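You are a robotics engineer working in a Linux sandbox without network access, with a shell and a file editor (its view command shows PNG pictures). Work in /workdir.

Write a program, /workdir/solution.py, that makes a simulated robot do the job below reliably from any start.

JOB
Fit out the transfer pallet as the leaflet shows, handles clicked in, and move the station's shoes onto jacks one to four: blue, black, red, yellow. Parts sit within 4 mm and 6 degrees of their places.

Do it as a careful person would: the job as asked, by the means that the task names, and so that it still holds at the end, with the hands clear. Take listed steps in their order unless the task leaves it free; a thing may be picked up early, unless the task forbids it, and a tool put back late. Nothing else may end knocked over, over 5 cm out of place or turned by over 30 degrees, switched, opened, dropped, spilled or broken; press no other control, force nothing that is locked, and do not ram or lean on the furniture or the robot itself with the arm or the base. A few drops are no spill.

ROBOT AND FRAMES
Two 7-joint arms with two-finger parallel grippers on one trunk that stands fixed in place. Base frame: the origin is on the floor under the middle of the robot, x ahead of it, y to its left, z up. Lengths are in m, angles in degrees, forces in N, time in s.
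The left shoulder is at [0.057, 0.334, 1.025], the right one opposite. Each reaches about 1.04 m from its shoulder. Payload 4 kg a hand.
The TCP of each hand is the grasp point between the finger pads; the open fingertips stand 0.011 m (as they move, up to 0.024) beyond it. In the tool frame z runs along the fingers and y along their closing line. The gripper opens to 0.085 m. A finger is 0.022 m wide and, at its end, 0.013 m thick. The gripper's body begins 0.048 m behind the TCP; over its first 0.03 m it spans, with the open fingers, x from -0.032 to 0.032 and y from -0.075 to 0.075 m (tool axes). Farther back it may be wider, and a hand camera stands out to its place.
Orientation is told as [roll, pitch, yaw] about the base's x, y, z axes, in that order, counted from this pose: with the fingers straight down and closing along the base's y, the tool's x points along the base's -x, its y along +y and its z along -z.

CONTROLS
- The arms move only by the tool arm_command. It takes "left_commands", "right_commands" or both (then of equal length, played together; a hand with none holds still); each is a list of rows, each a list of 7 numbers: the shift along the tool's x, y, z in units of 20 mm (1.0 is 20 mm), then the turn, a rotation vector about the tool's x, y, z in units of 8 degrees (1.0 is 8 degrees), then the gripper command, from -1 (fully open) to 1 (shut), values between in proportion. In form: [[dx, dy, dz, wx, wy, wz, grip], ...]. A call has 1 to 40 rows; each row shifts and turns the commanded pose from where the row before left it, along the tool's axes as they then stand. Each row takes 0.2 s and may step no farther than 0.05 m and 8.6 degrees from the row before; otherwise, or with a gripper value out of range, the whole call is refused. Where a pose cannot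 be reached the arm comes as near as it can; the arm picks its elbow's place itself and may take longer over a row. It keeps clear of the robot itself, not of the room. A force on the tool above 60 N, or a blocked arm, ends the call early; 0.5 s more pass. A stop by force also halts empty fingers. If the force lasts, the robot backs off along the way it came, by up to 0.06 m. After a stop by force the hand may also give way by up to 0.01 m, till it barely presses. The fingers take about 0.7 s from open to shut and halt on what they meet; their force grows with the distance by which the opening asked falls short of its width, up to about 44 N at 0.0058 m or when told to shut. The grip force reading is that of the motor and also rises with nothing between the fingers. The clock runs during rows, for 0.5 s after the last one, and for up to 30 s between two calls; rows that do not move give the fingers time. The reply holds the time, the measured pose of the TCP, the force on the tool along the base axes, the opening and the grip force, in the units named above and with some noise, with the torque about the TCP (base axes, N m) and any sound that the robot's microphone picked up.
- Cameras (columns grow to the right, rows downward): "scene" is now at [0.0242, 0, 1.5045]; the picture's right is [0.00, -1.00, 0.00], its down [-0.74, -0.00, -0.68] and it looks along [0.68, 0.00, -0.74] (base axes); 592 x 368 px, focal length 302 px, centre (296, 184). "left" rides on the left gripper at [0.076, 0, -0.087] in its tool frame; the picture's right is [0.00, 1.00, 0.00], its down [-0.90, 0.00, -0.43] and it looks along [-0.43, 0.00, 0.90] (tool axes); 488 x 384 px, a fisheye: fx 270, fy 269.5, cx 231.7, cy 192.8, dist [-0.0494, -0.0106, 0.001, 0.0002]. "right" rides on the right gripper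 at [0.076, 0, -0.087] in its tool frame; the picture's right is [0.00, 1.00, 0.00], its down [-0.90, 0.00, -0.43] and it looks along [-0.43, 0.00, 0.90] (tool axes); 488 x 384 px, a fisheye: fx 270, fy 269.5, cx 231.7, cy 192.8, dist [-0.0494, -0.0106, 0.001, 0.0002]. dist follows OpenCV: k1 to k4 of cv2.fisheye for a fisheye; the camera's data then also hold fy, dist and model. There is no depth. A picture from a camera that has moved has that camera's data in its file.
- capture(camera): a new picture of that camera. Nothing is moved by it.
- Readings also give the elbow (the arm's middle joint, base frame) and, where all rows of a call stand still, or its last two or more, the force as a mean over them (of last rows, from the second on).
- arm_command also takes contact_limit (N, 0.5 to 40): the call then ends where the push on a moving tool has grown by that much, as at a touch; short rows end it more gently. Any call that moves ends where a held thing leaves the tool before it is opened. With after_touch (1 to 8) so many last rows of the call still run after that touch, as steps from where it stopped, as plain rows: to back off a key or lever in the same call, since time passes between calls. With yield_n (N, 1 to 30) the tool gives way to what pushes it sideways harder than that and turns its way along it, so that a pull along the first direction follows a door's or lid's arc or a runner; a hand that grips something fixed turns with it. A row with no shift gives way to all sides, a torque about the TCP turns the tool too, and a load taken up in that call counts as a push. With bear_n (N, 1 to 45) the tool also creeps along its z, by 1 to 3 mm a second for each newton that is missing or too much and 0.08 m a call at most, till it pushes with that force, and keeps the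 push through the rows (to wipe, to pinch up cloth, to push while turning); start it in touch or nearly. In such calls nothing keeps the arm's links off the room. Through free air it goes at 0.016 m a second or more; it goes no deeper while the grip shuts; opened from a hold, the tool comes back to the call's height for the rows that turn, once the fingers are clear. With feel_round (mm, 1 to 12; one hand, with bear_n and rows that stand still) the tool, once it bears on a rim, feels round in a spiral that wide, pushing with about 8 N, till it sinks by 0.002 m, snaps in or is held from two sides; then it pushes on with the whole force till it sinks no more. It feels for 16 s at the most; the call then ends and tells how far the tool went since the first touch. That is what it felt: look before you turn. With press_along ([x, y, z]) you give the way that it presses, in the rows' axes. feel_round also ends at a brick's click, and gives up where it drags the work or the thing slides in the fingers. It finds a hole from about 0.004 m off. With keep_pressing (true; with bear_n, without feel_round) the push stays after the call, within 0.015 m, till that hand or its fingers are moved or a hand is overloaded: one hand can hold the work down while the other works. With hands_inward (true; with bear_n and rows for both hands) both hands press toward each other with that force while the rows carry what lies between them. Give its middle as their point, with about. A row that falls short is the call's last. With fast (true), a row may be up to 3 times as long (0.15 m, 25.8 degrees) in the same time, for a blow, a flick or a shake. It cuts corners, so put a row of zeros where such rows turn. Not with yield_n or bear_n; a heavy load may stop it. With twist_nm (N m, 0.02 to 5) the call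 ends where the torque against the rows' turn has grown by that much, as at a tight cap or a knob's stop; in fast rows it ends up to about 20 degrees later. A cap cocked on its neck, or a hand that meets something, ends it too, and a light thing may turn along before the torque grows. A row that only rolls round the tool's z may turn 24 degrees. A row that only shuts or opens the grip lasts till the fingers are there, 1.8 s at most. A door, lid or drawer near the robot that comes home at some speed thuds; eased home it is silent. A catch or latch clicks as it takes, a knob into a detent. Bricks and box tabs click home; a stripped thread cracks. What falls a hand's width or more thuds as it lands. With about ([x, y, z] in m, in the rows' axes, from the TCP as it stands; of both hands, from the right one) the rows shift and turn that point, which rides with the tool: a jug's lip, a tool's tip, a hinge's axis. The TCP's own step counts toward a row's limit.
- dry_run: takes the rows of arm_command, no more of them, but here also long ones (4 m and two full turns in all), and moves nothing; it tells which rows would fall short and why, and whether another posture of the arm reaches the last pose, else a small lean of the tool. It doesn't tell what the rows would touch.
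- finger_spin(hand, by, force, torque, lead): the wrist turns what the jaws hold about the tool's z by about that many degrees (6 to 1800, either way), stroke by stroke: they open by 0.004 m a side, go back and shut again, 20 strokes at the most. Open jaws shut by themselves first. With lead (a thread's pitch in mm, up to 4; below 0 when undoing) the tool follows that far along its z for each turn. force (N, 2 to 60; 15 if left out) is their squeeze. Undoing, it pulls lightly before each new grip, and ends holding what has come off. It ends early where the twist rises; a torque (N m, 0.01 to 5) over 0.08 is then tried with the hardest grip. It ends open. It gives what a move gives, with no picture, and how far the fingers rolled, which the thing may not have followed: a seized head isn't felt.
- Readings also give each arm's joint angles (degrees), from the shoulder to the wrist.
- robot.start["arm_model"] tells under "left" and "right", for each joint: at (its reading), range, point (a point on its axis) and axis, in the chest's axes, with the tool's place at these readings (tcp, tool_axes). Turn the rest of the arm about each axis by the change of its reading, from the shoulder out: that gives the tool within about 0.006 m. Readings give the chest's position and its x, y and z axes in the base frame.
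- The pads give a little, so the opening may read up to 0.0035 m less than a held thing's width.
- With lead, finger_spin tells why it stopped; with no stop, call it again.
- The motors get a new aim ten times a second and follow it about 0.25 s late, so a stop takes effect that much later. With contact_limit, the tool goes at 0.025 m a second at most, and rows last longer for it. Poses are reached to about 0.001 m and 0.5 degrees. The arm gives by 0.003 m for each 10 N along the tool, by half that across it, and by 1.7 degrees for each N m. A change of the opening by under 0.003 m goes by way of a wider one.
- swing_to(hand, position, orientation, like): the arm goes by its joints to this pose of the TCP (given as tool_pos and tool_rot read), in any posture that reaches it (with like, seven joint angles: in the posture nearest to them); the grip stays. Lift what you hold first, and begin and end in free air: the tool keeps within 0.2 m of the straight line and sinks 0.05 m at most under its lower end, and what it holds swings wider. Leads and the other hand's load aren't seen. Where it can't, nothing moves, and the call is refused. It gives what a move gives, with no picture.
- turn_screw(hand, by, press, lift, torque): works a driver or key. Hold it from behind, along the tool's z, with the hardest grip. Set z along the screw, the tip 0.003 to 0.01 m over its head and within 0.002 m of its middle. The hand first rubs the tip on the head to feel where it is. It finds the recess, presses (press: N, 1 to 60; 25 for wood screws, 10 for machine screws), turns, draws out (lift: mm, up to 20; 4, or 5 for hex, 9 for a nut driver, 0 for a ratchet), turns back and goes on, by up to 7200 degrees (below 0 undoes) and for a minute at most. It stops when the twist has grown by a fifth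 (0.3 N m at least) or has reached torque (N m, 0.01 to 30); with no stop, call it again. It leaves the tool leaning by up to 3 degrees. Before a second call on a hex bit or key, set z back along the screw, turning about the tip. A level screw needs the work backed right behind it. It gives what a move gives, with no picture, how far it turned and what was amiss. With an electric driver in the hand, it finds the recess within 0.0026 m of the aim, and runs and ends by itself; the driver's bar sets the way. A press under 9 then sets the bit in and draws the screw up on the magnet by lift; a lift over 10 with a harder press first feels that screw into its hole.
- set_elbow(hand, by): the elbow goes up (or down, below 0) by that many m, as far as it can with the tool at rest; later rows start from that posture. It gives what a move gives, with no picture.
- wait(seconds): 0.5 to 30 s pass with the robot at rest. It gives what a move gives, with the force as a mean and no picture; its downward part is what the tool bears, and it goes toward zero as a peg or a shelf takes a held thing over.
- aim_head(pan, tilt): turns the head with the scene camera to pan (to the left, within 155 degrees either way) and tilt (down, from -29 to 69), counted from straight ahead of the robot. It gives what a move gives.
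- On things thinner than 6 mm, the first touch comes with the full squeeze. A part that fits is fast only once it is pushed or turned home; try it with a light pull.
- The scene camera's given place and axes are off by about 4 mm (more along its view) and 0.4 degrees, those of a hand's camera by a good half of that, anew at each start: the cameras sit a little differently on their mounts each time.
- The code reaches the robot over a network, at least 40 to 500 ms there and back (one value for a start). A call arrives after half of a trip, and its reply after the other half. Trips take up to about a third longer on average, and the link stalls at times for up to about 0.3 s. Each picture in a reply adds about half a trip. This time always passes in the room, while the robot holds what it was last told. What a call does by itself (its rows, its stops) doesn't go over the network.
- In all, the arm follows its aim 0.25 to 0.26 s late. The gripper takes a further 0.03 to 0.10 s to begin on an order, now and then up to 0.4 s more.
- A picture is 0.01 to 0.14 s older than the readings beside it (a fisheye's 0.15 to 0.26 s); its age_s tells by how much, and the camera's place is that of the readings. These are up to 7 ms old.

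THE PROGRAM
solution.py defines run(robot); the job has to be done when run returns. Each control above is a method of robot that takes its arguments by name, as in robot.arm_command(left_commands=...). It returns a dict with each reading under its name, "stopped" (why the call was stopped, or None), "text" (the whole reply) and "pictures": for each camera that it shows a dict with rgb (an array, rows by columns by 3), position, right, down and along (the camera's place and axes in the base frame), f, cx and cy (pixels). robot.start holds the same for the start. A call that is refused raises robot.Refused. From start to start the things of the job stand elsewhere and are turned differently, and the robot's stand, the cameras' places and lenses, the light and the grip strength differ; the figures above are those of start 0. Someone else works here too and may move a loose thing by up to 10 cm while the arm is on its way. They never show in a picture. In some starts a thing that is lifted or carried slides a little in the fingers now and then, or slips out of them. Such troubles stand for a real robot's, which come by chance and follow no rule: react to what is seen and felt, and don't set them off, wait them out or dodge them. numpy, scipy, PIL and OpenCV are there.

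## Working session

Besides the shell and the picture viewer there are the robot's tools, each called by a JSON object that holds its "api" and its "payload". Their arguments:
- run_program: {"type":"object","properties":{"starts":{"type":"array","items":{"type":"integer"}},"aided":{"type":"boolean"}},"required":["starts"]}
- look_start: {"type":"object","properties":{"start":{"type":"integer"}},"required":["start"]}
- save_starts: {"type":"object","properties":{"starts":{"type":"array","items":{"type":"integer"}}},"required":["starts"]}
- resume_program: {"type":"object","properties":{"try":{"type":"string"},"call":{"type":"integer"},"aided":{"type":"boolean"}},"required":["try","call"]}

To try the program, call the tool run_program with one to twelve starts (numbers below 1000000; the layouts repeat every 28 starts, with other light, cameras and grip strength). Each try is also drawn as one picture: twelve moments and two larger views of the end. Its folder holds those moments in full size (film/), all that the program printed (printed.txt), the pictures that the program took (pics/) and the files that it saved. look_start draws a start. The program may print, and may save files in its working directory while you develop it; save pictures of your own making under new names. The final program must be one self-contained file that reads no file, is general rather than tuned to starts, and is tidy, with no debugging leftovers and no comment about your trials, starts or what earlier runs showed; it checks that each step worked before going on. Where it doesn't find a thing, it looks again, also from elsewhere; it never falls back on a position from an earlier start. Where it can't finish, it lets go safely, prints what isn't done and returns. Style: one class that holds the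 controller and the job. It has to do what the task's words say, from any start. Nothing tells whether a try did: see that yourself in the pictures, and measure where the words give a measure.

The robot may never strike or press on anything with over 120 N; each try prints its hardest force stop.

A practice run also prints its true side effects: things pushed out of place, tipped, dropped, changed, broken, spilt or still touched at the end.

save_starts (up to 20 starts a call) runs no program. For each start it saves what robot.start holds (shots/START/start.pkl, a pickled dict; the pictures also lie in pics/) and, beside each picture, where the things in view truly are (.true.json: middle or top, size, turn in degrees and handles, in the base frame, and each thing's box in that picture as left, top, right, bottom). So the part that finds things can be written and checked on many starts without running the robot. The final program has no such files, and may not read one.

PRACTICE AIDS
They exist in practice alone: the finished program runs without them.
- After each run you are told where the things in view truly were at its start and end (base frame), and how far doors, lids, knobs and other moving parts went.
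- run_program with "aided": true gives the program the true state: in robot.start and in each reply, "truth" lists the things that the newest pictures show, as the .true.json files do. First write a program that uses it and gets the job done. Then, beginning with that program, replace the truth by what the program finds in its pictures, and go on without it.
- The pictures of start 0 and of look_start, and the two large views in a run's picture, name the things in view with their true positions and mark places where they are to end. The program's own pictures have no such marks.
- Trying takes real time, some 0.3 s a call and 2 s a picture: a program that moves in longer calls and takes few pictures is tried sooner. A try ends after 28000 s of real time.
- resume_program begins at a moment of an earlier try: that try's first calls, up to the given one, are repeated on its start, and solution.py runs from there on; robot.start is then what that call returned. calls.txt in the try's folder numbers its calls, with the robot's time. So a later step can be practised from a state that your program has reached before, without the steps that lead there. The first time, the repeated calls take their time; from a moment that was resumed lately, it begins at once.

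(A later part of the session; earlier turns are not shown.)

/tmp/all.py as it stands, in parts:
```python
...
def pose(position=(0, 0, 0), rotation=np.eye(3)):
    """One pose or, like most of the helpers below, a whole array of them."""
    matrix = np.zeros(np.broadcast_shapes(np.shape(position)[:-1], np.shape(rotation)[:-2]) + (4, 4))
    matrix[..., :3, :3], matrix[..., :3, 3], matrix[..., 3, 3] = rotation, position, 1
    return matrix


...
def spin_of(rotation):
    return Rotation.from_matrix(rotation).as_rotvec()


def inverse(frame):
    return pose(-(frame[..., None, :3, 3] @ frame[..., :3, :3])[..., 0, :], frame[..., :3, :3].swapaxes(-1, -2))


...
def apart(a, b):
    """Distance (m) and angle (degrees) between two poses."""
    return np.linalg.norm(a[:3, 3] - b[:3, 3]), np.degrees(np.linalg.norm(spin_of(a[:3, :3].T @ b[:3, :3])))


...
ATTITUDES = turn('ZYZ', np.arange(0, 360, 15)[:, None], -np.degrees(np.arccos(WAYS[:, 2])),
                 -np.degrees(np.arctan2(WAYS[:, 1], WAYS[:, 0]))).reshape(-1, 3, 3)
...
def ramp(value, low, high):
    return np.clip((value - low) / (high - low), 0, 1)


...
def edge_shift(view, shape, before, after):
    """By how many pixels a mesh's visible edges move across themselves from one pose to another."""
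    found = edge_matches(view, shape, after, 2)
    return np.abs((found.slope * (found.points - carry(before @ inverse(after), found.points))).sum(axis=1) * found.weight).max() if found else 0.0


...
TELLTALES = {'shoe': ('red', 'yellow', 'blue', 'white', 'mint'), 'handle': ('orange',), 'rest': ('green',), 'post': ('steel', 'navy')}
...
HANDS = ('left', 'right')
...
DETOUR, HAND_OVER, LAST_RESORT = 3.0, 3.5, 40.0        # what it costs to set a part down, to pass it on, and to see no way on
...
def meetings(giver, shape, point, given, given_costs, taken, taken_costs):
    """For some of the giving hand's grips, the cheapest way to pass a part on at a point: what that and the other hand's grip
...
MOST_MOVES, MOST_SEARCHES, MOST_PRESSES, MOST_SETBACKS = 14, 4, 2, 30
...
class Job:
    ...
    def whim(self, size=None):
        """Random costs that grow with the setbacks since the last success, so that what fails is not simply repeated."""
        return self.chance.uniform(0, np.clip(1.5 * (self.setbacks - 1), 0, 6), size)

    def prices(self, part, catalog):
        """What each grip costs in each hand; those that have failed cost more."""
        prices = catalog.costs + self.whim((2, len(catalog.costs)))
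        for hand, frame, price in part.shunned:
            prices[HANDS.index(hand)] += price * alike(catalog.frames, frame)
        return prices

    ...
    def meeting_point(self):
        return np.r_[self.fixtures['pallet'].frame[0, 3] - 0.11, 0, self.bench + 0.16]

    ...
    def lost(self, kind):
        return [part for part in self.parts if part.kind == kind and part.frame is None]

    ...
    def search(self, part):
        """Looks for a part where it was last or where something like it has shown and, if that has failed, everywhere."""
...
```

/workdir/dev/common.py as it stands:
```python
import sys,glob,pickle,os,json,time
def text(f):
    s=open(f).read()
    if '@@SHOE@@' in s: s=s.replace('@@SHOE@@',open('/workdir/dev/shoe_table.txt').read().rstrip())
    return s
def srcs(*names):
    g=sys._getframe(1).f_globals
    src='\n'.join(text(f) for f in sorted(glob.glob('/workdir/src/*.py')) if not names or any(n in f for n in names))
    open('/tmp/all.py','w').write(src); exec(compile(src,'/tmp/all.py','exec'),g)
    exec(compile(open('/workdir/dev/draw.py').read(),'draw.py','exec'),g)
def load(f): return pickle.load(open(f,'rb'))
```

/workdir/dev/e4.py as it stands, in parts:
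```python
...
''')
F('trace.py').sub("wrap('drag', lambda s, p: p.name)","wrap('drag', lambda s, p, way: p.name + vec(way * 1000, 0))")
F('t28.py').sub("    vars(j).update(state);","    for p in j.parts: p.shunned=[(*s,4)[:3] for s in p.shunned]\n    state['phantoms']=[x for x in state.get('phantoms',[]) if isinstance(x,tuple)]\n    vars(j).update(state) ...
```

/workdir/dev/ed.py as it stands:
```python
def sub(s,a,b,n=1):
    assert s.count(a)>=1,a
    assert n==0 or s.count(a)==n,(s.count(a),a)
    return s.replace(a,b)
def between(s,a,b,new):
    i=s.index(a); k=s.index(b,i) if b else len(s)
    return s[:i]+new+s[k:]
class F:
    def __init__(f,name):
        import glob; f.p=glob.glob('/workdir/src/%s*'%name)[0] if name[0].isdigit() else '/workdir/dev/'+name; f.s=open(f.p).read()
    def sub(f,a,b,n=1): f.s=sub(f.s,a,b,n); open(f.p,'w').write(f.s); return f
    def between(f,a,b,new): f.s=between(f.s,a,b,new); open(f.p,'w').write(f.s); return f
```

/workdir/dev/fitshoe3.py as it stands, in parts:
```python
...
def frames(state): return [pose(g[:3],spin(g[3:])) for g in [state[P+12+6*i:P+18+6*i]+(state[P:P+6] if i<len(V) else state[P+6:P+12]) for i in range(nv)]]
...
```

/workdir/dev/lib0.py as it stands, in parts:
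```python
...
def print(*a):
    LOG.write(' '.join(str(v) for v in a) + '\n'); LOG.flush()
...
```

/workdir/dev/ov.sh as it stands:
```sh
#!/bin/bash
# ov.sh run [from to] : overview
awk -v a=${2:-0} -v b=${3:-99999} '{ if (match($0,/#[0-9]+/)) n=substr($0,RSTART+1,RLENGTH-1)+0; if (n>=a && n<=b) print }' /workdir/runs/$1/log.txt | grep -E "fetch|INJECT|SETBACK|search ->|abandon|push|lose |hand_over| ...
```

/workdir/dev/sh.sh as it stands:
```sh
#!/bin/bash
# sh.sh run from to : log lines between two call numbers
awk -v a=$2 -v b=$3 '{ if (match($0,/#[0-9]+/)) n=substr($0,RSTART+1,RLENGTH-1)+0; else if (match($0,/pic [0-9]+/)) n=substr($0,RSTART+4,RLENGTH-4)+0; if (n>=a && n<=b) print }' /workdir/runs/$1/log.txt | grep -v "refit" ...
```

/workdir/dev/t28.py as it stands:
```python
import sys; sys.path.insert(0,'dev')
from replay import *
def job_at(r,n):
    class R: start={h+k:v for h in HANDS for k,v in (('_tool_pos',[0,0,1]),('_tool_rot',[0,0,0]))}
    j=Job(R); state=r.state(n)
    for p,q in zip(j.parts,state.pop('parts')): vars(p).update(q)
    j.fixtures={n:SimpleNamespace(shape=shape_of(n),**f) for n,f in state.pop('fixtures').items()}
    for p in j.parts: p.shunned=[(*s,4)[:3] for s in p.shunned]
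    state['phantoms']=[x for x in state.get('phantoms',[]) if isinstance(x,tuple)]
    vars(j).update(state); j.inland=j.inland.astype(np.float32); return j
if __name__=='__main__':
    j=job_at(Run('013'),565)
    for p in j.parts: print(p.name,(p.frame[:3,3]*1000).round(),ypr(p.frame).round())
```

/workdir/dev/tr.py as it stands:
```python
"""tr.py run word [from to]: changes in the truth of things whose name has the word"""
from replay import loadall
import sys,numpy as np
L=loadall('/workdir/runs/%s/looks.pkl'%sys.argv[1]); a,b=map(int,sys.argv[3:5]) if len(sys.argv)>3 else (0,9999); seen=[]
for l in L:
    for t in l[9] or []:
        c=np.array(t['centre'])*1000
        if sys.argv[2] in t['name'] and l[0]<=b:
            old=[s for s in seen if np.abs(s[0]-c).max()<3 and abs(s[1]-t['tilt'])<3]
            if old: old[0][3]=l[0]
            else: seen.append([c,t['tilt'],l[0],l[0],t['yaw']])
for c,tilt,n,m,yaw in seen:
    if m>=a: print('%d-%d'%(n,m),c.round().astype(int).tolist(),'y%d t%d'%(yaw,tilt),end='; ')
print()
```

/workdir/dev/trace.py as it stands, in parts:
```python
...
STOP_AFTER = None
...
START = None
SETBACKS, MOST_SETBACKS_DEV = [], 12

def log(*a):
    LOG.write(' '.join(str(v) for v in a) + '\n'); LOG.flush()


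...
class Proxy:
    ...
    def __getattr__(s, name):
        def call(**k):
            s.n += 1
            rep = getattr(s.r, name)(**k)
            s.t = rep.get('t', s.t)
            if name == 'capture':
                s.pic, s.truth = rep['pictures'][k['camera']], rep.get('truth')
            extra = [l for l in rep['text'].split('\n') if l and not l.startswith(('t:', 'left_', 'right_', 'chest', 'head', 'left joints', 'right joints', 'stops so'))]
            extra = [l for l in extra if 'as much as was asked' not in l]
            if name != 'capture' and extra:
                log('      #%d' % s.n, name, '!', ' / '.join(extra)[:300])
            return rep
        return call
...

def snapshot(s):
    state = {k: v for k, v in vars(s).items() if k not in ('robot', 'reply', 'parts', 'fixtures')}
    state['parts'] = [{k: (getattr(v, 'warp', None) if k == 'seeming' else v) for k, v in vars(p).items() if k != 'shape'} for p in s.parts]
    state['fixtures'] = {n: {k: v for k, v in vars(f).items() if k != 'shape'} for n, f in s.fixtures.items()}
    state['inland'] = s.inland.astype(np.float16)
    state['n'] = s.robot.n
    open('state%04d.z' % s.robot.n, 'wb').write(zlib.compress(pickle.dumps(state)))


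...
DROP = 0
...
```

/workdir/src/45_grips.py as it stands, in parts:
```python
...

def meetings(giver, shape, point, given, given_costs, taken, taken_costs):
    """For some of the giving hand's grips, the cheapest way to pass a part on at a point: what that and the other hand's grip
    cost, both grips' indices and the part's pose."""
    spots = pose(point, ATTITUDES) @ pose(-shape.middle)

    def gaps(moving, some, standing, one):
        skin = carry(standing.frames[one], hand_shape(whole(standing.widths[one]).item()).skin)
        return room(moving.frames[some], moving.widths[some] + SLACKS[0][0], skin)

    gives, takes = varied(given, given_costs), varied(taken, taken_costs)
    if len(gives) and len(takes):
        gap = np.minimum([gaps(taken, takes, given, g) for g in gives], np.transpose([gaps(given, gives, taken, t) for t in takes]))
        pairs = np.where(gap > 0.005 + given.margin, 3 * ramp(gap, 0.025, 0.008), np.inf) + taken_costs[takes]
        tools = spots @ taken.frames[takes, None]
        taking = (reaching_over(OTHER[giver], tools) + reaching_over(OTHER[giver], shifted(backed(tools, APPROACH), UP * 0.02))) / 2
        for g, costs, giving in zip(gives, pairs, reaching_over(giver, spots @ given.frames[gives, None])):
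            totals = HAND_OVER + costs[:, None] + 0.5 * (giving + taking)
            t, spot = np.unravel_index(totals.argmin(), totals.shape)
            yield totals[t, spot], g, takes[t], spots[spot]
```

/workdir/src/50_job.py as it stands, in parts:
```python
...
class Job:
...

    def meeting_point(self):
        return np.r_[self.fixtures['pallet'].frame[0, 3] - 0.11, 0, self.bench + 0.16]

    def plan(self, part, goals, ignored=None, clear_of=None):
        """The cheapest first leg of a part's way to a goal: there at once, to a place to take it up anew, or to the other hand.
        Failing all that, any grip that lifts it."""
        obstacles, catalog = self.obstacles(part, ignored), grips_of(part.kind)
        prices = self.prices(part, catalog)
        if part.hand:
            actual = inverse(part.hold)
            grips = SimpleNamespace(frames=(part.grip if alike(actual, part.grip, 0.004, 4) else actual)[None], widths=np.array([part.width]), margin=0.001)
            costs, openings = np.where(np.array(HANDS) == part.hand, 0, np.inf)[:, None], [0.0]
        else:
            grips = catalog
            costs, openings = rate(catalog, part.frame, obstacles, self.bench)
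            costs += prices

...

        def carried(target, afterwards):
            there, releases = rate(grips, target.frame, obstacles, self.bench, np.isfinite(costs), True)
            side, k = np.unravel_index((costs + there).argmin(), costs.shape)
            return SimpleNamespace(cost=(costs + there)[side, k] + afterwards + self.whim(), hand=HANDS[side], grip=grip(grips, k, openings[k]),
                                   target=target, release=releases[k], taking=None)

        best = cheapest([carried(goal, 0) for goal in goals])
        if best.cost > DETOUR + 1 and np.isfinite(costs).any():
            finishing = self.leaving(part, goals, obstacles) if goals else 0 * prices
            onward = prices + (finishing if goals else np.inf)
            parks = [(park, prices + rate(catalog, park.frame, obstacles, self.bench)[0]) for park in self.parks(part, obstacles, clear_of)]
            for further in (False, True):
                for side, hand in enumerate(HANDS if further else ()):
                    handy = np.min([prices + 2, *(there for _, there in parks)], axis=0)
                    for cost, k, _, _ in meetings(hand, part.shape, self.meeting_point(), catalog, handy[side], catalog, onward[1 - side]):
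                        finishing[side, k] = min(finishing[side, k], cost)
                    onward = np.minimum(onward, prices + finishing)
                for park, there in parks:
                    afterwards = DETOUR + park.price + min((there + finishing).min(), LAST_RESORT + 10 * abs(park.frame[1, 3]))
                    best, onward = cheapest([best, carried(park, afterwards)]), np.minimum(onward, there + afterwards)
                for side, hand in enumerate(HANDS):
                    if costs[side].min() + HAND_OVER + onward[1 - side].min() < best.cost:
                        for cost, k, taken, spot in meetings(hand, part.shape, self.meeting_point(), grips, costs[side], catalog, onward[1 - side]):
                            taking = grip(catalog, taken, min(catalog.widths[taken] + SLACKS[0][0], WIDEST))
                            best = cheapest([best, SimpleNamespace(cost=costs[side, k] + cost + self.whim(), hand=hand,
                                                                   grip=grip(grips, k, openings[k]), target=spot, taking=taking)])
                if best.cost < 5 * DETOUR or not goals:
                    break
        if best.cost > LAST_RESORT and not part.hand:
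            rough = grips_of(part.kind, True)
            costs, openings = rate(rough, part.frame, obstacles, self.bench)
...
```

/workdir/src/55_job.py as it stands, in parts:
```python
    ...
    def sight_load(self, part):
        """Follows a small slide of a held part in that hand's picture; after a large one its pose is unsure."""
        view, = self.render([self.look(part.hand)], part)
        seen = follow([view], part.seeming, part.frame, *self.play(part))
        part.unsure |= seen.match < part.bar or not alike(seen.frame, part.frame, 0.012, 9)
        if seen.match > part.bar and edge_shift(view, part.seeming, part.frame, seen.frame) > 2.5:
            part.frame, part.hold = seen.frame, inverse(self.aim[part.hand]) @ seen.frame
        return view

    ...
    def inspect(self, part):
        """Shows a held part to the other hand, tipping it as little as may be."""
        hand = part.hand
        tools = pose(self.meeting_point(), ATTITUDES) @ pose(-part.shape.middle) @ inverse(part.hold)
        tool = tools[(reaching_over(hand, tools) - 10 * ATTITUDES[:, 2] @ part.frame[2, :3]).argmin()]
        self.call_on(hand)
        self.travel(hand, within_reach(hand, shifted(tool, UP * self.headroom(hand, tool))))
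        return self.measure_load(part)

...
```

```bash
cd /workdir; n=$(grep "fetch blue" runs/020_start147/log.txt | head -1 | grep -o "^#[0-9]*" | tr -d '#'); dev/sh.sh 020_start147 $n $((n+110)) 175 | head -60; echo; grep "fetch blue" runs/020_start142/log.txt | cut -c1-60
```

```text
#957 t1825 fetch blue [817 229 784][0 0 0] cost 3.1 left at [-20 -1 67] z [0.6 0 -0.8] y [0.1 -1 0] w 41 o 68 tilt 40 az 3 str 1.0
track blue pic 962 m0.73 l0.87 c0.8 base [1 -0.9 0][0 0 0] T[0.1 -0.7 -1.1] y180 t0
follow blue pic 966 m0.63 l0.77 c0.4 pads [0 0.5 0][0 0 -0.4] 
follow blue pic 970 m0.56 l0.66 c0.4 pads [0 0.3 0][0 0 -0.3] 
#970 attach -> grip force 23.1 width 43.4 bar 0.47 
follow blue pic 973 m0.60 l0.66 c0.4 pads [0.7 0 0.9][0.2 1.7 -0.3] 
#973 sight_load -> [-1.8 0.5 0.2][-0.1 0.3 0.4] T[-0.5 -0.4 -0.4] y-180 t1 
#973 t1852 deliver blue
#973 t1852 set_down cost 1.0 pallet [819 -113 799][0 0 0] tilt 40 az 4 str 0.8
follow blue pic 976 m0.51 l0.50 c0.5 pads [1.3 -0.2 1.5][0.6 2.6 -0.3] 
#976 sight_load -> [-1.8 0.5 0.2][-0.1 0.3 0.4] T[-0.6 0.7 -1.4] y-179 t2 
#978 left n23 STOP [784.5 -114.7 899.7] F[-0.2 -0.5 -1.9] w43.4 3
#979 the left tool went since the first touch: [0.0056, 0.0006, -0.0014]
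follow blue pic 981 m0.63 l0.62 c0.5 pads [5.2 0.3 5.1][0 10.8 -1.3] 
#981 sight_load -> [-1.1 0.8 7.5][0.7 11.1 -0.7] T[0.1 1.8 -1.1] y-176 t11 UNSURE 
#981 insert -> False [18.6 3.4 21.2][0.5 -11 2.5] (23s)
follow blue pic 984 m0.61 l0.61 c0.5 pads [0.8 0 0.6][0 1.3 -0.1] 
#984 sight_load -> [-1.1 0.8 7.5][0.7 11.1 -0.7] T[0.3 1.1 -1.8] y-176 t11 UNSURE 
SETBACK the blue has slid in the fingers
#984 t1884 deliver blue
#984 t1884 inspect blue
track blue pic 989+992+995+997 m0.74 l0.83 c2.6 pads [0.9 1.2 -2.8][-1.6 -0.7 -0.9] 
#997 measure_load -> True [1.6 2 6.2][0.4 10.4 -2.5] T[-0.2 -0.6 2] y110 t22 bar 0.54 (19s)
#997 t1908 set_down cost 7.1 station [817 229 785][0 0 0] tilt 30 az 3 str 0.0
follow blue pic 1001 m0.33 l0.49 c0.5 pads [3.5 0.1 4.9][-1.3 5.8 1] 
#1001 sight_load -> [1.6 2 6.2][0.4 10.4 -2.5] T[-51.2 -1.5 28.6] y169 t61 UNSURE 
SETBACK the blue has slid in the fingers
#1001 t1919 deliver blue
#1001 t1919 inspect blue
track blue pic 1005+1008+1011+1013 m0.63 l0.83 c2.7 pads [36.4 -1.1 27.4][-1.9 44.4 3.5] 
track blue pic 1005+1008+1011+1013 m0.74 l0.85 c2.7 pads [38.5 -1.5 26.3][-1.1 47.3 5.7] 
#1013 measure_load -> True [21.3 0.5 48.4][-4.9 57.6 1.5] T[-0.6 -0.5 1.2] y121 t51 bar 0.55 (18s)
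#1013 t1941 hand_over cost 10.3 at [-86 2 65] z [0.6 0 -0.8] y [0 1 0] w 66 o 85
track blue pic 1018+1021+1023 m0.65 l0.78 c1.9 pads [35.3 -0.9 35.4][0.3 45.9 -1] 
track blue pic 1018+1021+1023 m0.76 l0.85 c1.9 pads [37.9 -1.9 33.5][2 51.2 -0.1] 
#1023 measure_load -> True [71.1 -1.3 57.2][-1.9 108.8 3.7] T[-1.7 1.1 2.2] y-80 t42 bar 0.47 (16s)
#1023 t1967 deliver blue
#1023 t1967 hand_over cost 8.7 at [-25 -1 56] z [0.5 0 -0.9] y [0.1 -1 0] w 43 o 69
track blue pic 1028+1031+1033 m0.48 l0.68 c2.1 pads [42.9 -3.8 22.3][2.8 37.9 -0.8] 
track blue pic 1028+1031+1033 m0.68 l0.79 c2.0 pads [49.4 -1.7 21.8][2.6 47.4 -2.1] 
#1033 measure_load -> True [116.2 -3 27.5][3.1 156.1 2] T[0.1 -0.2 1.2] y-121 t61 bar 0.36 (15s)
#1033 t1989 deliver blue
#1033 t1989 hand_over cost 7.1 at [-28 -1 62] z [0.5 0 -0.9] y [0.1 -1 0] w 43 o 69
track blue pic 1038+1041+1043 m0.66 l0.75 c2.1 pads [16.3 -0.1 3.8][0.5 12.5 -2.9] 
track blue pic 1038+1041+1043 m0.65 l0.75 c2.1 pads [16.3 -0.1 3.7][0.5 12.5 -2.9] 
#1043 measure_load -> True [124.8 -3.1 13.2][4.6 168.5 -2.4] T[-0.1 1.8 1.5] y-100 t57 bar 0.38 (15s)
#1043 t2009 deliver blue
#1043 t2009 hand_over cost 7.0 at [-25 -1 56] z [0.5 0 -0.9] y [0.1 -1 0] w 43 o 69
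track blue pic 1048+1051+1053 m0.63 l0.72 c1.6 pads [36.9 5.7 8.6][-4.8 28.1 0.6] 
track blue pic 1048+1051+1053 m0.63 l0.72 c1.6 pads [37 5.8 8.8][-5 27.9 0.8] 
#1053 measure_load -> True [136.9 2.6 -22.7][3 -163.4 2.5] T[-0.1 0.2 1.1] y-96 t72 bar 0.15 (14s)
#1053 t2030 deliver blue
#1053 t2030 hand_over cost 6.1 at [-25 -1 56] z [0.5 0 -0.9] y [0.1 -1 0] w 43 o 69
#1055 heard: thud / stopped in row 8 (left hand): the held thing left the tool; the commanded pose is now the measured one
#1055 t2040 lose blue [678 91 994][137 -59 -61]
SETBACK the blue has left the left hand
#1055 t2040 search blue

#384 t736 fetch blue [818 129 784][0 0 0] cost 3.0 right at 
```

```bash
cd /workdir/dev; cat > t52.py <<'E'
import re,glob,sys
for f in sorted(glob.glob('/workdir/runs/%s*/log.txt'%(sys.argv[1] if len(sys.argv)>1 else '020'))):
    L=open(f).read().split('\n'); out=None; fol=sl=grip=F=''
    for l in L:
        m=re.search(r'(fetch \w+|hand_over).* at (\[.*?\]) z',l)
        if m: grip=m[2]
        m=re.search(r'grip force (\S+)',l)
        if m: F=m[1]
        m=re.search(r'#(\d+) t\d+ set_down cost \S+ (pallet|station) \[\S+ \S+ (78\d|79\d|80\d)\].* tilt (\d+)',l)
        if m: out='%s #%s F%s %s t%s'%(f.split('/')[-2][-3:],m[1],F[:2],grip,m[4]); went=''
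        if out:
            m=re.search(r'follow \w+ pic \d+ (m\S+).* pads (\[.*)',l)
            if m and not went: fol=m[1]+' '+m[2].strip()
            m=re.search(r'sight_load -> hold vs grip \[.*?\](\[.*?\]) (T\S*.*)',l)
            if m and not went: sl=m[1]+' '+m[2].strip()
            m=re.search(r'first touch: (\[.*?\])',l)
            if m and not went: went=str([round(1000*x,1) for x in eval(m[1])])
            m=re.search(r'insert -> (\w)',l)
            if m: print(out,'|',fol,'|',sl,'|',went,m[1]); out=None
E
python3 t52.py | cut -c1-170
```

```text
141 #622 F30 [-20 -1 67] t33 | m0.51 [0.6 0.3 1.1][-0.4 1.3 0] | [1.1 6.8 -0.9] T[2 0.1 1.8] y180 t1 | [1.0, -3.9, -11.9] T
141 #655 F30 [-20 -1 67] t40 | m0.62 [0.7 0.2 1.2][-0.1 1.4 -0.3] | [0.1 -0.1 0] T[0.2 0.7 0.6] y-180 t1 |  T
141 #682 F30 [-25 0 56] t31 | m0.65 [0.7 -0.3 1][0.5 1.5 0.2] | [0.6 0 -1.1] T[0 -0.3 -0.2] y180 t1 | [0.4, -3.5, -18.3] T
141 #710 F30 [-26 -1 56] t20 | m0.59 [0.7 -0.2 0.7][0.4 1.4 -0.1] | [-0.5 0.1 0.2] T[1 0.5 3.7] y-180 t1 |  T
141 #747 F31 [-25 0 56] t31 | m0.63 [0 -0.1 0][0.2 0 0] | [0.4 -0.3 -0.9] T[1.2 -0.9 1.2] y179 t1 |  T
141 #805 F30 [-19 -1 68] t30 | m0.59 [0.3 0.1 0.3][-0.2 0.6 0] | [-0.4 0.4 -0.5] T[-0.1 -1.3 3.9] y-180 t1 | [0.4, -0.4, -16.5] T
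141 #853 F30 [-25 -1 56] t30 | m0.58 [0 -0.1 0][0.4 0.4 -0.2] | [-0.1 0.3 -0.9] T[1.3 0.2 1.6] y-180 t1 |  T
141 #879 F30 [-26 -1 56] t20 | m0.52 [0.5 0.1 -0.7][-0.2 1.5 0.6] | [0.1 1.1 -0.7] T[0 -0.5 4.1] y179 t0 |  T
142 #100 F28 [-28 -1 62] t30 | m0.60 [0.3 0.2 0.3][-0.1 0.8 -0.4] | [0.5 0 -1.1] T[0.2 -0.7 -0.8] y-180 t1 | [2.1, 0.1, -15.5] T
142 #399 F28 [-20 -1 67] t40 | m0.51 [1.9 0.9 2.7][-0.1 4.7 -1.3] | [0 0 0.1] T[-0.6 -1.1 1.5] y-179 t5 | [-1.2, -5.2, -1.1] F
142 #422 F28 [-20 -1 67] t31 | m0.49 [0.2 0 0.3][0 0.4 0] | [2.3 9.2 -0.2] T[0.7 0.6 0.3] y-180 t1 |  T
142 #463 F28 [-28 -1 62] t30 | m0.63 [0 -0.1 0.1][0.1 0.2 0] | [-0.1 0.2 -1.5] T[0.8 0.1 -0.3] y-180 t1 | [0.5, -4.4, -0.7] T
142 #495 F28 [-28 -1 62] t30 | m0.57 [0.5 -0.1 0.7][0.5 1 -0.6] | [0.3 0.2 -0.5] T[0 -0.6 2.1] y-179 t1 |  T
142 #574 F28 [-19 -1 68] t20 | m0.58 [0.3 -0.2 0.5][0.2 0.4 0] | [-0.4 0.3 -0.2] T[1.1 0.1 1.9] y180 t2 (5s) | [0.2, -1.7, -18.2] T
142 #602 F28 [-25 0 56] t31 | m0.54 [0.1 -0.1 0.2][0.1 0.2 0.1] | [0.5 -0.6 -0.4] T[0.3 -0.2 -0.3] y180 t0 |  T
144 #348 F31 [-25 -1 56] t30 | m0.77 [-0.3 -0.1 0.6][0.2 0.1 0] | [-0.2 -3.5 0.8] T[-0.5 4.7 8.5] y91 t3 | [0.8, 2.6, -13.9] F
144 #421 F30 [-28 -1 62] t30 | m0.60 [0.3 0 0.4][0.1 0.5 -0.2] | [0.7 0 -1] T[0.7 -0.6 0] y179 t1 |  T
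144 #448 F30 [-7 -1 68] t18 | m0.52 [-0.6 0.5 0.2][-0.8 -0.6 0] | [-0.2 1.7 0] T[2.9 0.2 2] y-180 t1 (3s) | [-0.9, 2.6, -18.1] T
144 #480 F30 [-25 -1 56] t30 | m0.59 [0.2 0.1 0.2][0.1 0.7 -0.3] | [1 0.1 -1.2] T[-0.4 -0.7 1.6] y179 t1 | [-0.3, -1.9, -17.1] T
144 #508 F30 [-25 0 56] t31 | m0.65 [-0.1 -1.8 0][2.7 -0.4 0.1] | [0.4 -0.2 -0.1] T[0.9 -0.9 1.3] y-180 t0 |  T
144 #595 F29 [-28 -1 62] t30 | m0.54 [0.3 0.2 0.4][0.2 1.3 -0.6] | [-0.6 0 1.4] T[0.1 -0.9 2.2] y-178 t2 | [-2.9, -0.7, -15.0] T
144 #781 F29 [-19 -1 68] t20 | m0.59 [-0.1 -0.2 0][0.2 -0.1 0] | [0.1 0.1 0.4] T[1 -2.4 3.5] y180 t2 |  T
144 #1086 F30 [-20 -1 67] t41 | m0.61 [0 -0.1 -0.1][0 0.1 0.1] | [1.1 -0.2 -1.9] T[1.9 -1.5 -1.1] y178 t0 |  T
146 #405 F35 [-20 -1 67] t40 | m0.60 [0.5 0 0.6][0.2 1 -0.1] | [0.6 0 -1.1] T[0.7 -2 -0.5] y180 t1 | [-0.1, 5.7, -17.9] T
146 #433 F35 [-25 0 56] t30 | m0.64 [-0.1 0.7 -0.2][-1 -0.1 0] | [0.3 0.8 0.1] T[0.4 -1.3 0.2] y179 t0 |  T
146 #487 F35 [-83 2 57] t29 | m0.68 [-1.9 -0.1 1.1][-1.2 -1.9 -1] | [-1 -1.1 -1.7] T[0.7 -0.9 4.6] y-179 t5 |  T
146 #517 F35 [-16 -1 63] t40 | m0.64 [2.8 0.5 4.8][-0.2 4.2 -0.4] | [0 0.3 0.2] T[-2.2 -1.3 3.9] y179 t5 | [-3.8, -0.6, -15.6] T
147 #973 F23 [-20 -1 67] t40 | m0.51 [1.3 -0.2 1.5][0.6 2.6 -0.3] | [-0.1 0.3 0.4] T[-0.6 0.7 -1.4] y-179 t2 | [5.6, 0.6, -1.4] F
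147 #997 F23 [-20 -1 67] t30 | m0.69 [-0.4 0 0.8][0.1 -0.2 0] | [-0.2 0.4 -0.3] T[-0.8 -0.2 -0.3] y90 t0 |  T
150 #465 F43 [-20 -1 67] t40 | m0.57 [0.5 0 0.9][0.1 0.5 -0.1] | [0.2 0.2 -0.6] T[0.9 -1.5 0.9] y179 t1 |  T
150 #492 F43 [-25 0 56] t31 | m0.60 [0 -0.6 0.1][1 0.1 0] | [-0.1 -0.2 -0.6] T[0.2 -1.4 -1] y-180 t1 |  T
150 #651 F42 [-25 -1 56] t30 | m0.52 [-0.2 0 -0.1][0 -0.4 -0.4] | [-0.5 0.1 -0.7] T[-0.5 -0.3 3.7] y-179 t0 |  T
153 #490 F37 [-20 -1 67] t40 | m0.59 [0.4 -0.2 0.5][0.5 0.8 -0.2] | [-0.8 0.1 1.2] T[2.2 -0.3 -1] y-180 t1 |  T
153 #517 F38 [-25 0 56] t30 | m0.60 [0 0.4 -0.2][-0.7 0.2 0.1] | [1 0 -1.6] T[1 -1 -1] y179 t1 |  T
153 #757 F38 [-7 -1 68] t30 | m0.65 [0.3 0.3 0.4][-0.4 0.7 0] | [-0.5 0.1 0.1] T[1.5 0.4 4] y180 t1 | [0.5, -3.3, -15.7] T
153 #790 F38 [-25 0 56] t31 | m0.58 [0.1 0.1 0.3][-0.1 0.2 0] | [-0.1 -0.1 -0.2] T[2.9 -1.2 -1.1] y179 t1 |  T
153 #816 F37 [-16 -1 63] t41 | m0.60 [0.3 -0.1 0.5][-0.1 0.6 0.2] | [0.9 -0.3 -0.9] T[1.3 -0.9 -0.5] y179 t1 (3s) | [0.8, 0.8, -0.3] T
```

```bash
cd /workdir/dev; cat > t53.py <<'E'
import re,glob,sys,collections
stats=collections.defaultdict(lambda:[0,0,0])
for f in sorted(sum([glob.glob('/workdir/runs/%s*/log.txt'%a) for a in sys.argv[1:]],[])):
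    L=open(f).read().split('\n'); cur=None; inj=False; lifts=0; out=[]
    for l in L:
        m=re.search(r'fetch (\w+) \[.*?\]\[\S+ (\S+) (\S+)\] cost \S+ (\w+) at (\[.*?\]) z (\[.*?\]) y .* w (\d+)',l)
        if m: nxt=(m[1],'lying' if max(abs(float(m[2])),abs(float(m[3])))>20 else 'up',m[5],m[6],m[7]); phase='fetch'
        m=re.search(r'hand_over cost \S+ at (\[.*?\]) z (\[.*?\]) y .* w (\d+)',l)
        if m: nxt=(cur[0],'HO',m[1],m[2],m[3]); phase='HO'
        m=re.search(r'#(\d+) attach -> grip force (\S+) width (\S+)',l)
        if m: cur=nxt; n0=int(m[1]); F=m[2]+'/'+m[3]; inj=False; lifts+=1; phase='lift'; slid=False
        if 'set_down cost' in l: phase='set'
        if 'inspect' in l: phase='inspect'
        if 'INJECT' in l: inj=True
        m=re.search(r'#(\d+) t\d+ lose',l)
        if m: n=int(m[1])
        if 'has slid' in l or 'UNSURE' in l: slid=True
        if 'has left' in l and not inj: out.append('   #%d +%d %s %s F%s %s'%(n,n-n0,phase,' '.join(cur),F,'slid'*slid))
    print(f.split('/')[-2],lifts,'lifts'); print('\n'.join(out),end='\n'*bool(out))
E
python3 t53.py 016 017 018 020; cat /tmp/w1.txt /tmp/w2.txt
```

```text
0  hr1. hr6. pl2. pr1. pr0. pl6B pr1. rr1. rr0. rr0. rr0. Bll2(-31). Bkr2(-31s). Rl14H(-23). Yl5(-31)S Yr2(-31s). 58sTraceback (most recent call last):
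  File "/workdir/dev/t53.py", line 9, in <module>
    if m: nxt=(cur[0],'HO',m[1],m[2],m[3]); phase='HO'
               ~~~^^^
TypeError: 'NoneType' object is not subscriptable
```

```bash
cd /workdir/dev; sed -i "s/cur=None; inj/cur=('?',); n0=0; F=''; slid=False; inj/" t53.py; python3 t53.py 016 017 018 020; cat /tmp/w1.txt /tmp/w2.txt
```

```text
016_start12 0 lifts
016_start19 0 lifts
   #97 +97 set ? F 
   #440 +440 HO ? F 
016_start2 0 lifts
016_start27 0 lifts
016_start8 0 lifts
   #223 +223 fetch ? F 
   #349 +349 set ? F 
   #516 +516 HO ? F 
016_start9 0 lifts
017_start12 2 lifts
017_start2 4 lifts
017_start27 7 lifts
017_start9 12 lifts
   #295 +4 lift blue lying [-23 -2 36] [0.5 0 -0.9] 45 F33.5/50.1 
018_start112 17 lifts
018_start117 11 lifts
   #297 +4 set rest up [0 0 74] [0 0 -1] 30 F24.6/29.4 
018_start118 20 lifts
018_start123 30 lifts
   #135 +4 set post up [-2 0 49] [0.7 0 -0.7] 35 F38.6/35.8 
   #167 +4 set post up [5 0 38] [0.5 0 -0.9] 35 F38.3/35.7 
   #478 +4 set black up [-14 -1 56] [0.5 0 -0.9] 43 F37.9/44.4 
   #723 +3 lift yellow up [-14 -1 56] [0.5 0 -0.9] 43 F37.3/44.7 
018_start125 27 lifts
   #863 +4 set yellow up [-90 2 70] [0.5 0 -0.9] 66 F19.8/64.0 
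   #895 +4 set yellow up [-83 2 57] [0.5 0 -0.9] 66 F19.7/63.6 
018_start128 33 lifts
   #883 +5 lift red HO [-20 -2 68] [0.3 0 -1] 41 F19.7/43.3 
018_start133 25 lifts
   #1029 +67 HO black up [-17 -1 62] [0.5 0 -0.9] 43 F21.6/43.9 slid
   #1545 +4 set blue up [-17 -1 62] [0.5 0 -0.9] 43 F21.9/44.0 
018_start134 20 lifts
   #465 +4 set red lying [-98 -1 65] [-0.5 -0.9 0] 42 F41.7/40.7 
020_start141 30 lifts
   #259 +4 set post up [0 0 29] [0 0 -1] 35 F30.5/35.2 
   #484 +4 set rest up [0 5 67] [0 0.3 -1] 12 F29.8/11.8 
   #512 +1 lift rest lying [0 3 24] [0 1 -0.3] 11 F30.5/11.9 
   #1013 +4 HO yellow lying [-51 0 10] [0.7 0 0.7] 23 F31.2/21.9 
   #1045 +4 inspect yellow lying [-94 3 70] [0.5 0 0.9] 63 F30.4/60.9 slid
020_start142 19 lifts
020_start143 39 lifts
   #616 +3 lift handle lying [-18 3 54] [0 1 0] 15 F34.7/16.3 
020_start144 29 lifts
020_start146 18 lifts
020_start147 29 lifts
   #413 +4 set handle lying [-18 3 54] [0 1 0] 15 F23.4/16.9 
   #599 +8 set post HO [3 0 37] [0.3 0 -1] 35 F22.9/35.7 
   #629 +4 HO post lying [0 3 45] [0 1 0.3] 67 F23.2/67.8 
   #1055 +85 HO blue up [-20 -1 67] [0.6 0 -0.8] 41 F23.1/43.4 slid
020_start150 25 lifts
   #877 +4 set post up [0 0 29] [0 0 -1] 35 F43.8/35.0 
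020_start153 21 lifts
   #629 +4 inspect red lying [-140 1 68] [-0.2 1 0] 31 F39.0/24.6 slid
0  hr1. hr6. pl2. pr1. pr0. pl6B pr1. rr1. rr0. rr0. rr0. Bll2(-31). Bkr2(-31s). Rl14H(-23). Yl5(-31)S Yr2(-31s). 58s
```

```bash
cd /workdir/dev; python3 - <<'E'
from ed import F
f=F('45')
f.sub('''def meetings(giver, shape, point, given, given_costs, taken, taken_costs):
    """For some of the giving hand's grips, the cheapest way to pass a part on at a point: what that and the other hand's grip
    cost, both grips' indices and the part's pose."""
    spots = pose(point, ATTITUDES) @ pose(-shape.middle)

''','''def meetings(giver, spots, spot_costs, given, given_costs, taken, taken_costs):
    """For some of the giving hand's grips, the cheapest way to pass a part on at one of some poses: what that and the other
    hand's grip cost, both grips' indices and the pose."""
''')
f.sub("totals = HAND_OVER + costs[:, None] + 0.5 * (giving + taking)","totals = costs[:, None] + (HAND_OVER + spot_costs + 0.5 * giving) + 0.5 * taking")
f=F('50')
f.sub("meetings(hand, part.shape, self.meeting_point(), catalog, handy[side]","meetings(hand, spots, 0, catalog, handy[side]")
f.sub("meetings(hand, part.shape, self.meeting_point(), grips, costs[side]","meetings(hand, spots, tipping(spots), grips, costs[side]")
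f.sub('''    def meeting_point(self):
        return np.r_[self.fixtures['pallet'].frame[0, 3] - 0.11, 0, self.bench + 0.16]
''','''    def meeting_spots(self, part):
        """A part in all attitudes between the arms."""
        return pose((self.fixtures['pallet'].frame[0, 3] - 0.11, 0, self.bench + 0.16), ATTITUDES) @ pose(-part.shape.middle)
''')
f.sub("        prices = self.prices(part, catalog)\n        if part.hand:","        prices, spots = self.prices(part, catalog), self.meeting_spots(part)\n        if part.hand:")
f.sub('''        def carried(target, afterwards):
''','''        def tipping(frames):        # a part that has swung in the fingers swings on when it is tipped
            swung = ramp(apart(actual, part.grip)[1], 8, 25) if part.hand else 0
            return swung * np.degrees(np.arccos((frames[..., 2, :3] @ part.frame[2, :3]).clip(-1, 1))) / 5

        def carried(target, afterwards):
''')
f.sub('''            return SimpleNamespace(cost=(costs + there)[side, k] + afterwards + self.whim(), hand=HANDS[side], grip=grip(grips, k, openings[k]),
                                   target=target, release=releases[k], taking=None)''','''            return SimpleNamespace(cost=(costs + there)[side, k] + tipping(target.frame) + afterwards + self.whim(), hand=HANDS[side],
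                                   grip=grip(grips, k, openings[k]), target=target, release=releases[k], taking=None)''')
f=F('55')
f.sub("tools = pose(self.meeting_point(), ATTITUDES) @ pose(-part.shape.middle) @ inverse(part.hold)","tools = self.meeting_spots(part) @ inverse(part.hold)")
f.sub('''        if seen.match > part.bar and edge_shift(view, part.seeming, part.frame, seen.frame) > 2.5:
''','''        sagged = part.kind == 'shoe' and abs(spin_of(seen.frame[:3, :3] @ part.frame[:3, :3].T) @ self.aim[part.hand][:3, 1]) > np.radians(1.2)
        if seen.match > part.bar and (sagged or edge_shift(view, part.seeming, part.frame, seen.frame) > 2.5):
''')
E
sleep 240; cat /tmp/w1.txt /tmp/w2.txt; ps aux | grep worlds | head -3
```

```text
0  hr1. hr6. pl2. pr1. pr0. pl6B pr1. rr1. rr0. rr0. rr0. Bll2(-31). Bkr2(-31s). Rl14H(-23). Yl5(-31)S Yr2(-31s). 58s
1  hr2. hr7. pr1. pr0. pl6B pr1. pl6B pl2. rr1. rr0. rr0. rr0. Bll3(-28). Bkr3(-28). Rl9(-31)S Rr4(-38s). Yr1(-31s). 64s
2  hr0. hr13H. pr1. pr1. pr2. pl5B pr1. rr1. rr0. rr0. rr0. Blr1(-31). Bkr1(-31). Rl23HH(-31)S Rr1(-31). Yr2(-31s). 67s
3  hr1. hr9H. pl3. pr2. pr0. pr4. rr1. rr0. rr1. rr0. Blr1(-31s). Bkr3(-28). Rl12H(-87). Yl5(-31)S Yr1(-31s). 30s
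4  hr1. hr5. pl3. pr2. pr3. pl6B pl3. rr1. rr0. rr1. rr0. Bll2(-31). Bkr6(-28s). Rl11H(-23). Yr2(-31s). 26s
5  hr0. hl5. pr2. pr1. pr1. pl6B pr1. rr0. rr0. rr0. rr0. Blr1(-31). Bkl5(-35)S Bkr1(-35). Rl16H(-19s). Yr1(-31s). 53s
6  hr1. Yl5(-35)S hr1. pl2. pr1. pr1. pl5B pr1. rr0. rr0. rr0. rr0. Bll3(-28). Bkr3(-28). Rl18H(-40s). Yl5(-31)S Yr1(-31s). 54s
14  hr1. Bkl5(-35)S hr1. pr1. pr0. pl5B pr1. pr5. rr1. rr1. rr0. rr0. Blr3(-28). Bkl5(-35)S Bkr1(-31s). Rr2(-31). Yl5(-31)S Yr1(-31s). 91s
15  hr1. hr6. pl3. pr1. pr1. pr7B pr1. rr0. rr0. rr1. rr0. Bll3(-28). Bkr1(-31s). Rl13H(-94). Yr3(-24s). 40s
16  hr2. hl5. pl3. pr1. pr0. pr6B pr1. rr0. rr0. rr0. rr0. Blr3(-28). Bkl7(-31)S Bkr3(-28). Rl24(-91s)B Rl11H(-23). Yr1(-31s). 46s
17  hr1. hl6. pl2. pr1. pr1. pl7B pr1. rl1. rr0. rr0. rr0. Bll2(-35). Bkl8(-91). Rr2(-31s). Yr4(-28s). 32s
18  hr1. hr5. pr1. pr1. pr5B pr1. pl6B pl2. rr1. rr0. rr0. rr0. Blr3(-28). Bkr1(-31s). Rl5(-31)S Rr1(-31s). Yl5(-31)S Yr1(-31s). 48s
19  hr0. hl5. pr0. pr1. pr1. pr4. rr0. rr0. rr0. rr0. Blr9(-95). Bkr2(-35). Rl10H(-31). Yr1(-31). 17s
20  hr1. hr8. pl2. pr1. pr1. pl5B pr1. rr1. rr1. rr0. rr0. Bll1(-31). Bkl3(-28). Rr3(-28). Yl7(-31)S Yr3(-24s). 29s
21  hr1. Yl5(-35)S hr1. pr1. pr1. pr0. pl3. rr0. rr0. rr0. rr0. Blr3(-28). Bkl5(-31)S Bkr1(-31s). Rl15H(-38). Yl5(-31)S Yr1(-31s). 39s
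agent     1910  0.0  0.0   4320  2660 ?        S    16:46   0:00 grep worlds
```

```bash
cd /workdir; python3 dev/tr.py 020_start150 post 870 1000; echo; dev/ov.sh 020_start141 240 1200 105 | grep -v "set_down c[0-2]\.\|search -> |" | head -70
```

```text
291-976 [818, -289, 784] y-90 t0; 352-976 [817, -377, 784] y-90 t0; 377-976 [818, -201, 784] y-90 t0; 723-873 [621, 422, 774] y90 t0; 738-876 [622, 421, 804] y90 t0; 881-976 [668, 422, 767] y92 t63; 

#242 fetch post [669 438 740][-1 0 0] c5.6 left at [0 0 29] w 35 o 60 tilt 0 az 72 s0.0
#258 set_down c5.6 None [640 420 740][90 0 0] tilt 0 az -106 s0.3
#259 lose post [640 420 755][90 0 0]
SETBACK the post has left the left hand
#274 fetch post [651 455 753][75 62 0] c2.1 left at [-2 0 49] w 35 o 60 tilt 17 az -104 s0.2
#299 fetch post [631 -19 749][-46 -9 -71] c82.8 right at [0 -7 41] w 67 o 85 tilt 16 az 9 s0.0
#306 lose post [646 7 749][-46 -9 -71]
#322 fetch post [635 -8 751][-44 -11 -69] c15.3 left at [0 -3 44] w 67 o 85 tilt 24 az 19 s0.4
#336 hand_over c11.3 at [0 0 50] w 35 o 61
#364 set_down c5.1 None [640 -180 740][90 0 0] tilt 0 az 71 s0.4
#373 fetch post [640 -180 740][90 0 0] c0.9 right at [3 0 37] w 35 o 60 tilt 15 az 90 s0.3
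#398 fetch rest [555 -51 740][-82 0 0] c1.1 right at [-5 0 75] w 30 o 56 tilt 15 az 98 s0.3
#422 fetch rest [551 -88 740][78 0 0] c0.3 right at [0 0 66] w 12 o 40 tilt 0 az -135 s0.1
#446 fetch rest [539 -216 740][7 0 0] c0.4 right at [0 -5 67] w 12 o 40 tilt 15 az -83 s0.2
#469 fetch rest [546 -384 740][159 0 0] c0.4 right at [0 5 67] w 12 o 40 tilt 15 az -111 s0.1
#484 lose rest [639 -384 785][81 0 -11]
SETBACK the rest has left the right hand
#499 fetch rest [604 -385 763][-62 0 -79] c10.0 right at [0 3 24] w 11 o 36 tilt 4 az -150 s0.0
#512 lose rest [605 -384 788][-62 0 -78]
SETBACK the rest has left the right hand
#527 fetch rest [604 -384 757][-63 0 -77] c12.4 right at [0 -3 26] w 11 o 36 tilt 2 az -151 s0.0
#542 hand_over c9.0 at [0 -13 71] w 12 o 38
#569 set_down c5.4 None [640 -20 740][90 0 0] tilt 45 az 0 s0.6
#578 fetch rest [640 -20 740][90 0 0] c0.7 right at [0 0 66] w 12 o 40 tilt 0 az 180 s0.1
#606 fetch blue [818 229 785] c3.2 left at [-20 -1 67] w 41 o 68 tilt 40 az 4 s0.9
#622 set_down c6.7 station [817 229 785] tilt 33 az 2 s0.4
#640 fetch blue [816 230 786] c3.1 left at [-20 -1 67] w 41 o 68 tilt 40 az 3 s0.9
#666 fetch black [818 53 785] c1.2 right at [-25 0 56] w 44 o 68 tilt 31 az 15 s0.1
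#694 fetch red [780 450 761][76 -24 0] c6.3 left at [-26 -1 56] w 43 o 68 tilt 44 az 79 s0.7
#710 set_down c4.6 station [816 54 786] tilt 20 az 5 s0.4
#731 fetch red [818 54 786] c1.2 right at [-25 0 56] w 44 o 68 tilt 31 az 15 s0.1
#758 fetch yellow [818 137 786][0 0 -3] c2.9 right at [-16 -1 63] w 42 o 68 tilt 40 az 8 s0.5
#774 INJECT [798 -65 908][25 18 -14]
#775 lose yellow [798 -65 908][25 18 -14]
SETBACK the yellow has left the right hand
#790 fetch blue [816 -118 800][3 0 10] c8.8 right at [-19 -1 68] w 41 o 56 tilt 32 az 22 s0.1
#805 set_down c5.0 station [818 54 786] tilt 30 az 4 s0.5
#817 fetch post [819 -119 750] c85.2 right at [2 10 37] w 68 o 85 tilt 17 az 44 s1.2
#823 lose post [834 -93 750]
#838 fetch blue [817 53 786] c1.0 right at [-25 -1 56] w 43 o 68 tilt 30 az 4 s0.3
#864 fetch red [816 -285 799] c1.1 right at [-26 -1 56] w 43 o 68 tilt 20 az 4 s0.0
#889 fetch yellow [869 -30 823][-6 5 -161] cinf 
#896 lose yellow [749 -30 823][-6 5 -161]
#912 fetch yellow [863 -31 827][-7 3 -161] cinf 
#918 lose yellow [743 -31 827][-7 3 -161]
#933 fetch yellow [865 -31 824][-7 4 -161] cinf 
#939 lose yellow [745 -31 824][-7 4 -161]
#954 fetch yellow [766 -28 824][-4 4 -160] c89.7 left at [-51 0 10] w 23 o 48 tilt 47 az 14 s0.4
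#960 lose yellow [679 -5 824][-4 4 -160]
#975 fetch yellow [765 -28 825][-4 4 -160] c89.7 left at [-51 0 10] w 23 o 48 tilt 47 az 14 s0.4
#981 lose yellow [675 -28 825][-4 4 -160]
#996 fetch yellow [764 -28 825][-4 4 -160] c89.7 left at [-51 0 10] w 23 o 48 tilt 48 az 14 s0.4
#1012 hand_over c4.5 at [-26 -1 56] w 43 o 69
#1013 lose yellow [684 32 884][-2 65 103]
SETBACK the yellow has left the left hand
#1028 fetch yellow [694 -11 846][40 -2 175] c10.5 left at [-94 3 70] w 63 o 85 tilt 32 az 32 s0.2
#1045 lose yellow [539 33 873][141 48 175]
SETBACK the yellow has left the left hand
#1060 search -> yellow|  (50s)
#1089 search -> yellow|  (81s)
#1103 search -> yellow|  (42s)
VERDICT han 1/0/0 han 394/0/0! pos 0/1/0 pos 88/1/0! pos 176/1/0! pos 264/1/0! res 4/0/6! res 1/0/0 res 0
END calls 1104 2221 real 2558 cpu 589
```

```bash
cd /workdir/dev; python3 - <<'E'
from ed import F
f=F('trace.py')
f.sub("SETBACKS, MOST_SETBACKS_DEV = [], 12","SETBACKS, MOST_SETBACKS_DEV, FLOOR = [], 18, {}")
f.sub('''                s.pic, s.truth = rep['pictures'][k['camera']], rep.get('truth')
''','''                s.pic, s.truth = rep['pictures'][k['camera']], rep.get('truth')
                for t in s.truth or []:
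                    kind = next((w for w in TELLTALES if w in t['name']), None)
                    if kind and t['centre'][2] < 0.1 and all(np.linalg.norm(np.subtract(t['centre'], c)) > 0.1 for c in FLOOR.setdefault(kind, [])):
                        FLOOR[kind].append(t['centre']); log('  #%d FLOOR' % s.n, kind)
''')
f.sub('''    snapshot(s)
    if STOP_AFTER''','''    for p in s.parts:
        if DROP and p.frame is None and 0 < p.searches < MOST_SEARCHES and len(FLOOR.get(p.kind, [])) > sum(q.searches >= MOST_SEARCHES for q in s.lost(p.kind)):
            p.searches = MOST_SEARCHES
    snapshot(s)
    if STOP_AFTER''')
E
sed -i 's/|INJECT|/|INJECT|FLOOR|/' ov.sh; sleep 200; tail -n +8 /tmp/w1.txt; tail -n +9 /tmp/w2.txt; cat build.py
```

```text
7  hr1. hr5. pr1. pr0. pr3. pl5B pr1. rr2. rr0. rr0. rr0. Bll3(-28). Bkr1(-31s). Rl22HH(-35)S Rr1(-31s). Yr3(-24s). 57s
8  hr1. hr6. pr0. pr1. pl4. pl8B pr1. rr1. rr1. rr0. rr1. Blr1(-31s). Bkr2(-31). Rl12H(-23). Yr3(-24s). 57s
9  hr1. rr5B hr5. pl2. pl2. pr1. pr1. rr0. rr1. rr0. rr0. Bll2(-31). Bkr2(-31s). Rl20HH(-31)S Rr2(-31s). Yl5(-31)S Yr2(-31s). 69s
10  hr1. hr7. pl2. pr1. pr0. pr4. rr0. rr1. rr0. rr0. Blr1(-31s). Bkr3(-28). Rl14H(-19s). Yl5(-31)S Yr1(-31s). 29s
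11  hr1. hl5. pl3. pr2. pr4. pl9B pr1. rl2. rr1. rr0. rr0. Bll3(-28). Bkl17H(-91). Rr4(-38s). Yr1(-31s). 37s
22  hr0. hl5. pr1. pr2. pl5B pr1. pl5B pr1. rr1. rr0. rr0. rr0. Blr1(-31). Bkr4(-38s). Rl15H(-19s). Yr1(-31s). 50s
23  hr0. Bll5(-35)S hr2. pr2. pr3. pr1. pr1. rr0. rr0. rr0. rr0. Bll5(-35)S Blr1(-35). Bkr1(-31s). Rl12H(-94). Yr3(-24s). 36s
24  hr1. hl6. pl2. pr1. pr0. pr1. rr0. rr0. rr0. rr0. Blr1(-31s). Bkl6(-31)S Bkr2(-31s). Rl12H(-91). Yr4(-28s). 26s
25  hr1. hr6. pr1. pr1. pr0. pl6B pl3. rr1. rr0. rr1. rr0. Blr1(-31s). Bkl5(-35)S Bkr1(-31s). Rl5(-31s)S Rr1(-31s). Yr3(-24s). 47s
26  hr1. hl7. pr1. pr1. pr1. pr5. rr1. rr0. rr0. rr0. Blr1(-31). Bkr1(-31s). Rr3(-21). Yr2(-31s). 44s
27  hr0. hr7. pl2. pr2. pr1. pl6B pr2. rr1. rr1. rr1. rr0. Bll1(-31). Bkl3(-28). Rl14H(-18). Yl7(-31)S Yr3(-24s). 49s
"""build.py            final file
build.py trace [resume=runs/X/stateNNNN.z] [stop=N]"""
import sys,glob,base64; sys.path.insert(0,'/workdir/dev')
from common import text
src='\n'.join(text(f) for f in sorted(glob.glob('/workdir/src/*.py')))
for a in sys.argv[1:]:
    if a.startswith('resume='): src=src.replace('RESUME = None','RESUME = %r'%base64.b64encode(open(a[7:],'rb').read()).decode())
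    elif a.startswith('states='):
        import cv2,os
        S=[(cv2.resize(cv2.imread(os.path.dirname(f)+'/pics/000_scene.png')[...,::-1],(12,8),interpolation=cv2.INTER_AREA).tolist(),int(os.path.dirname(f).split('start')[1]),base64.b64encode(open(f,'rb').read()).decode())
           for k in a[7:].split(',') for f in [sorted(glob.glob('/workdir/runs/%s/state*.z'%k))[0]]]
        src=src.replace('STATES = None','STATES = %r'%S)
    elif a.startswith('drop='): src=src.replace('DROP = 0','DROP = '+a[5:])
    elif a.startswith('stop='): src=src.replace('STOP_AFTER = None','STOP_AFTER = '+a[5:])
    else: src+='\n'+text('/workdir/dev/%s.py'%a)
compile(src,'solution.py','exec')
open('/workdir/solution.py','w').write(src)
```

```bash
cd /workdir; pkill -f worlds.py; python3 dev/build.py trace drop=0.13 stop=1200; df -h /workdir | tail -1; (for i in $(seq 1 400); do free -m | awk 'NR==2{print $3, $7}'; sleep 15; done > /tmp/mem.txt 2>&1 &)
```

```text
/dev/vda        252G  1.9G   80G   3% /
```

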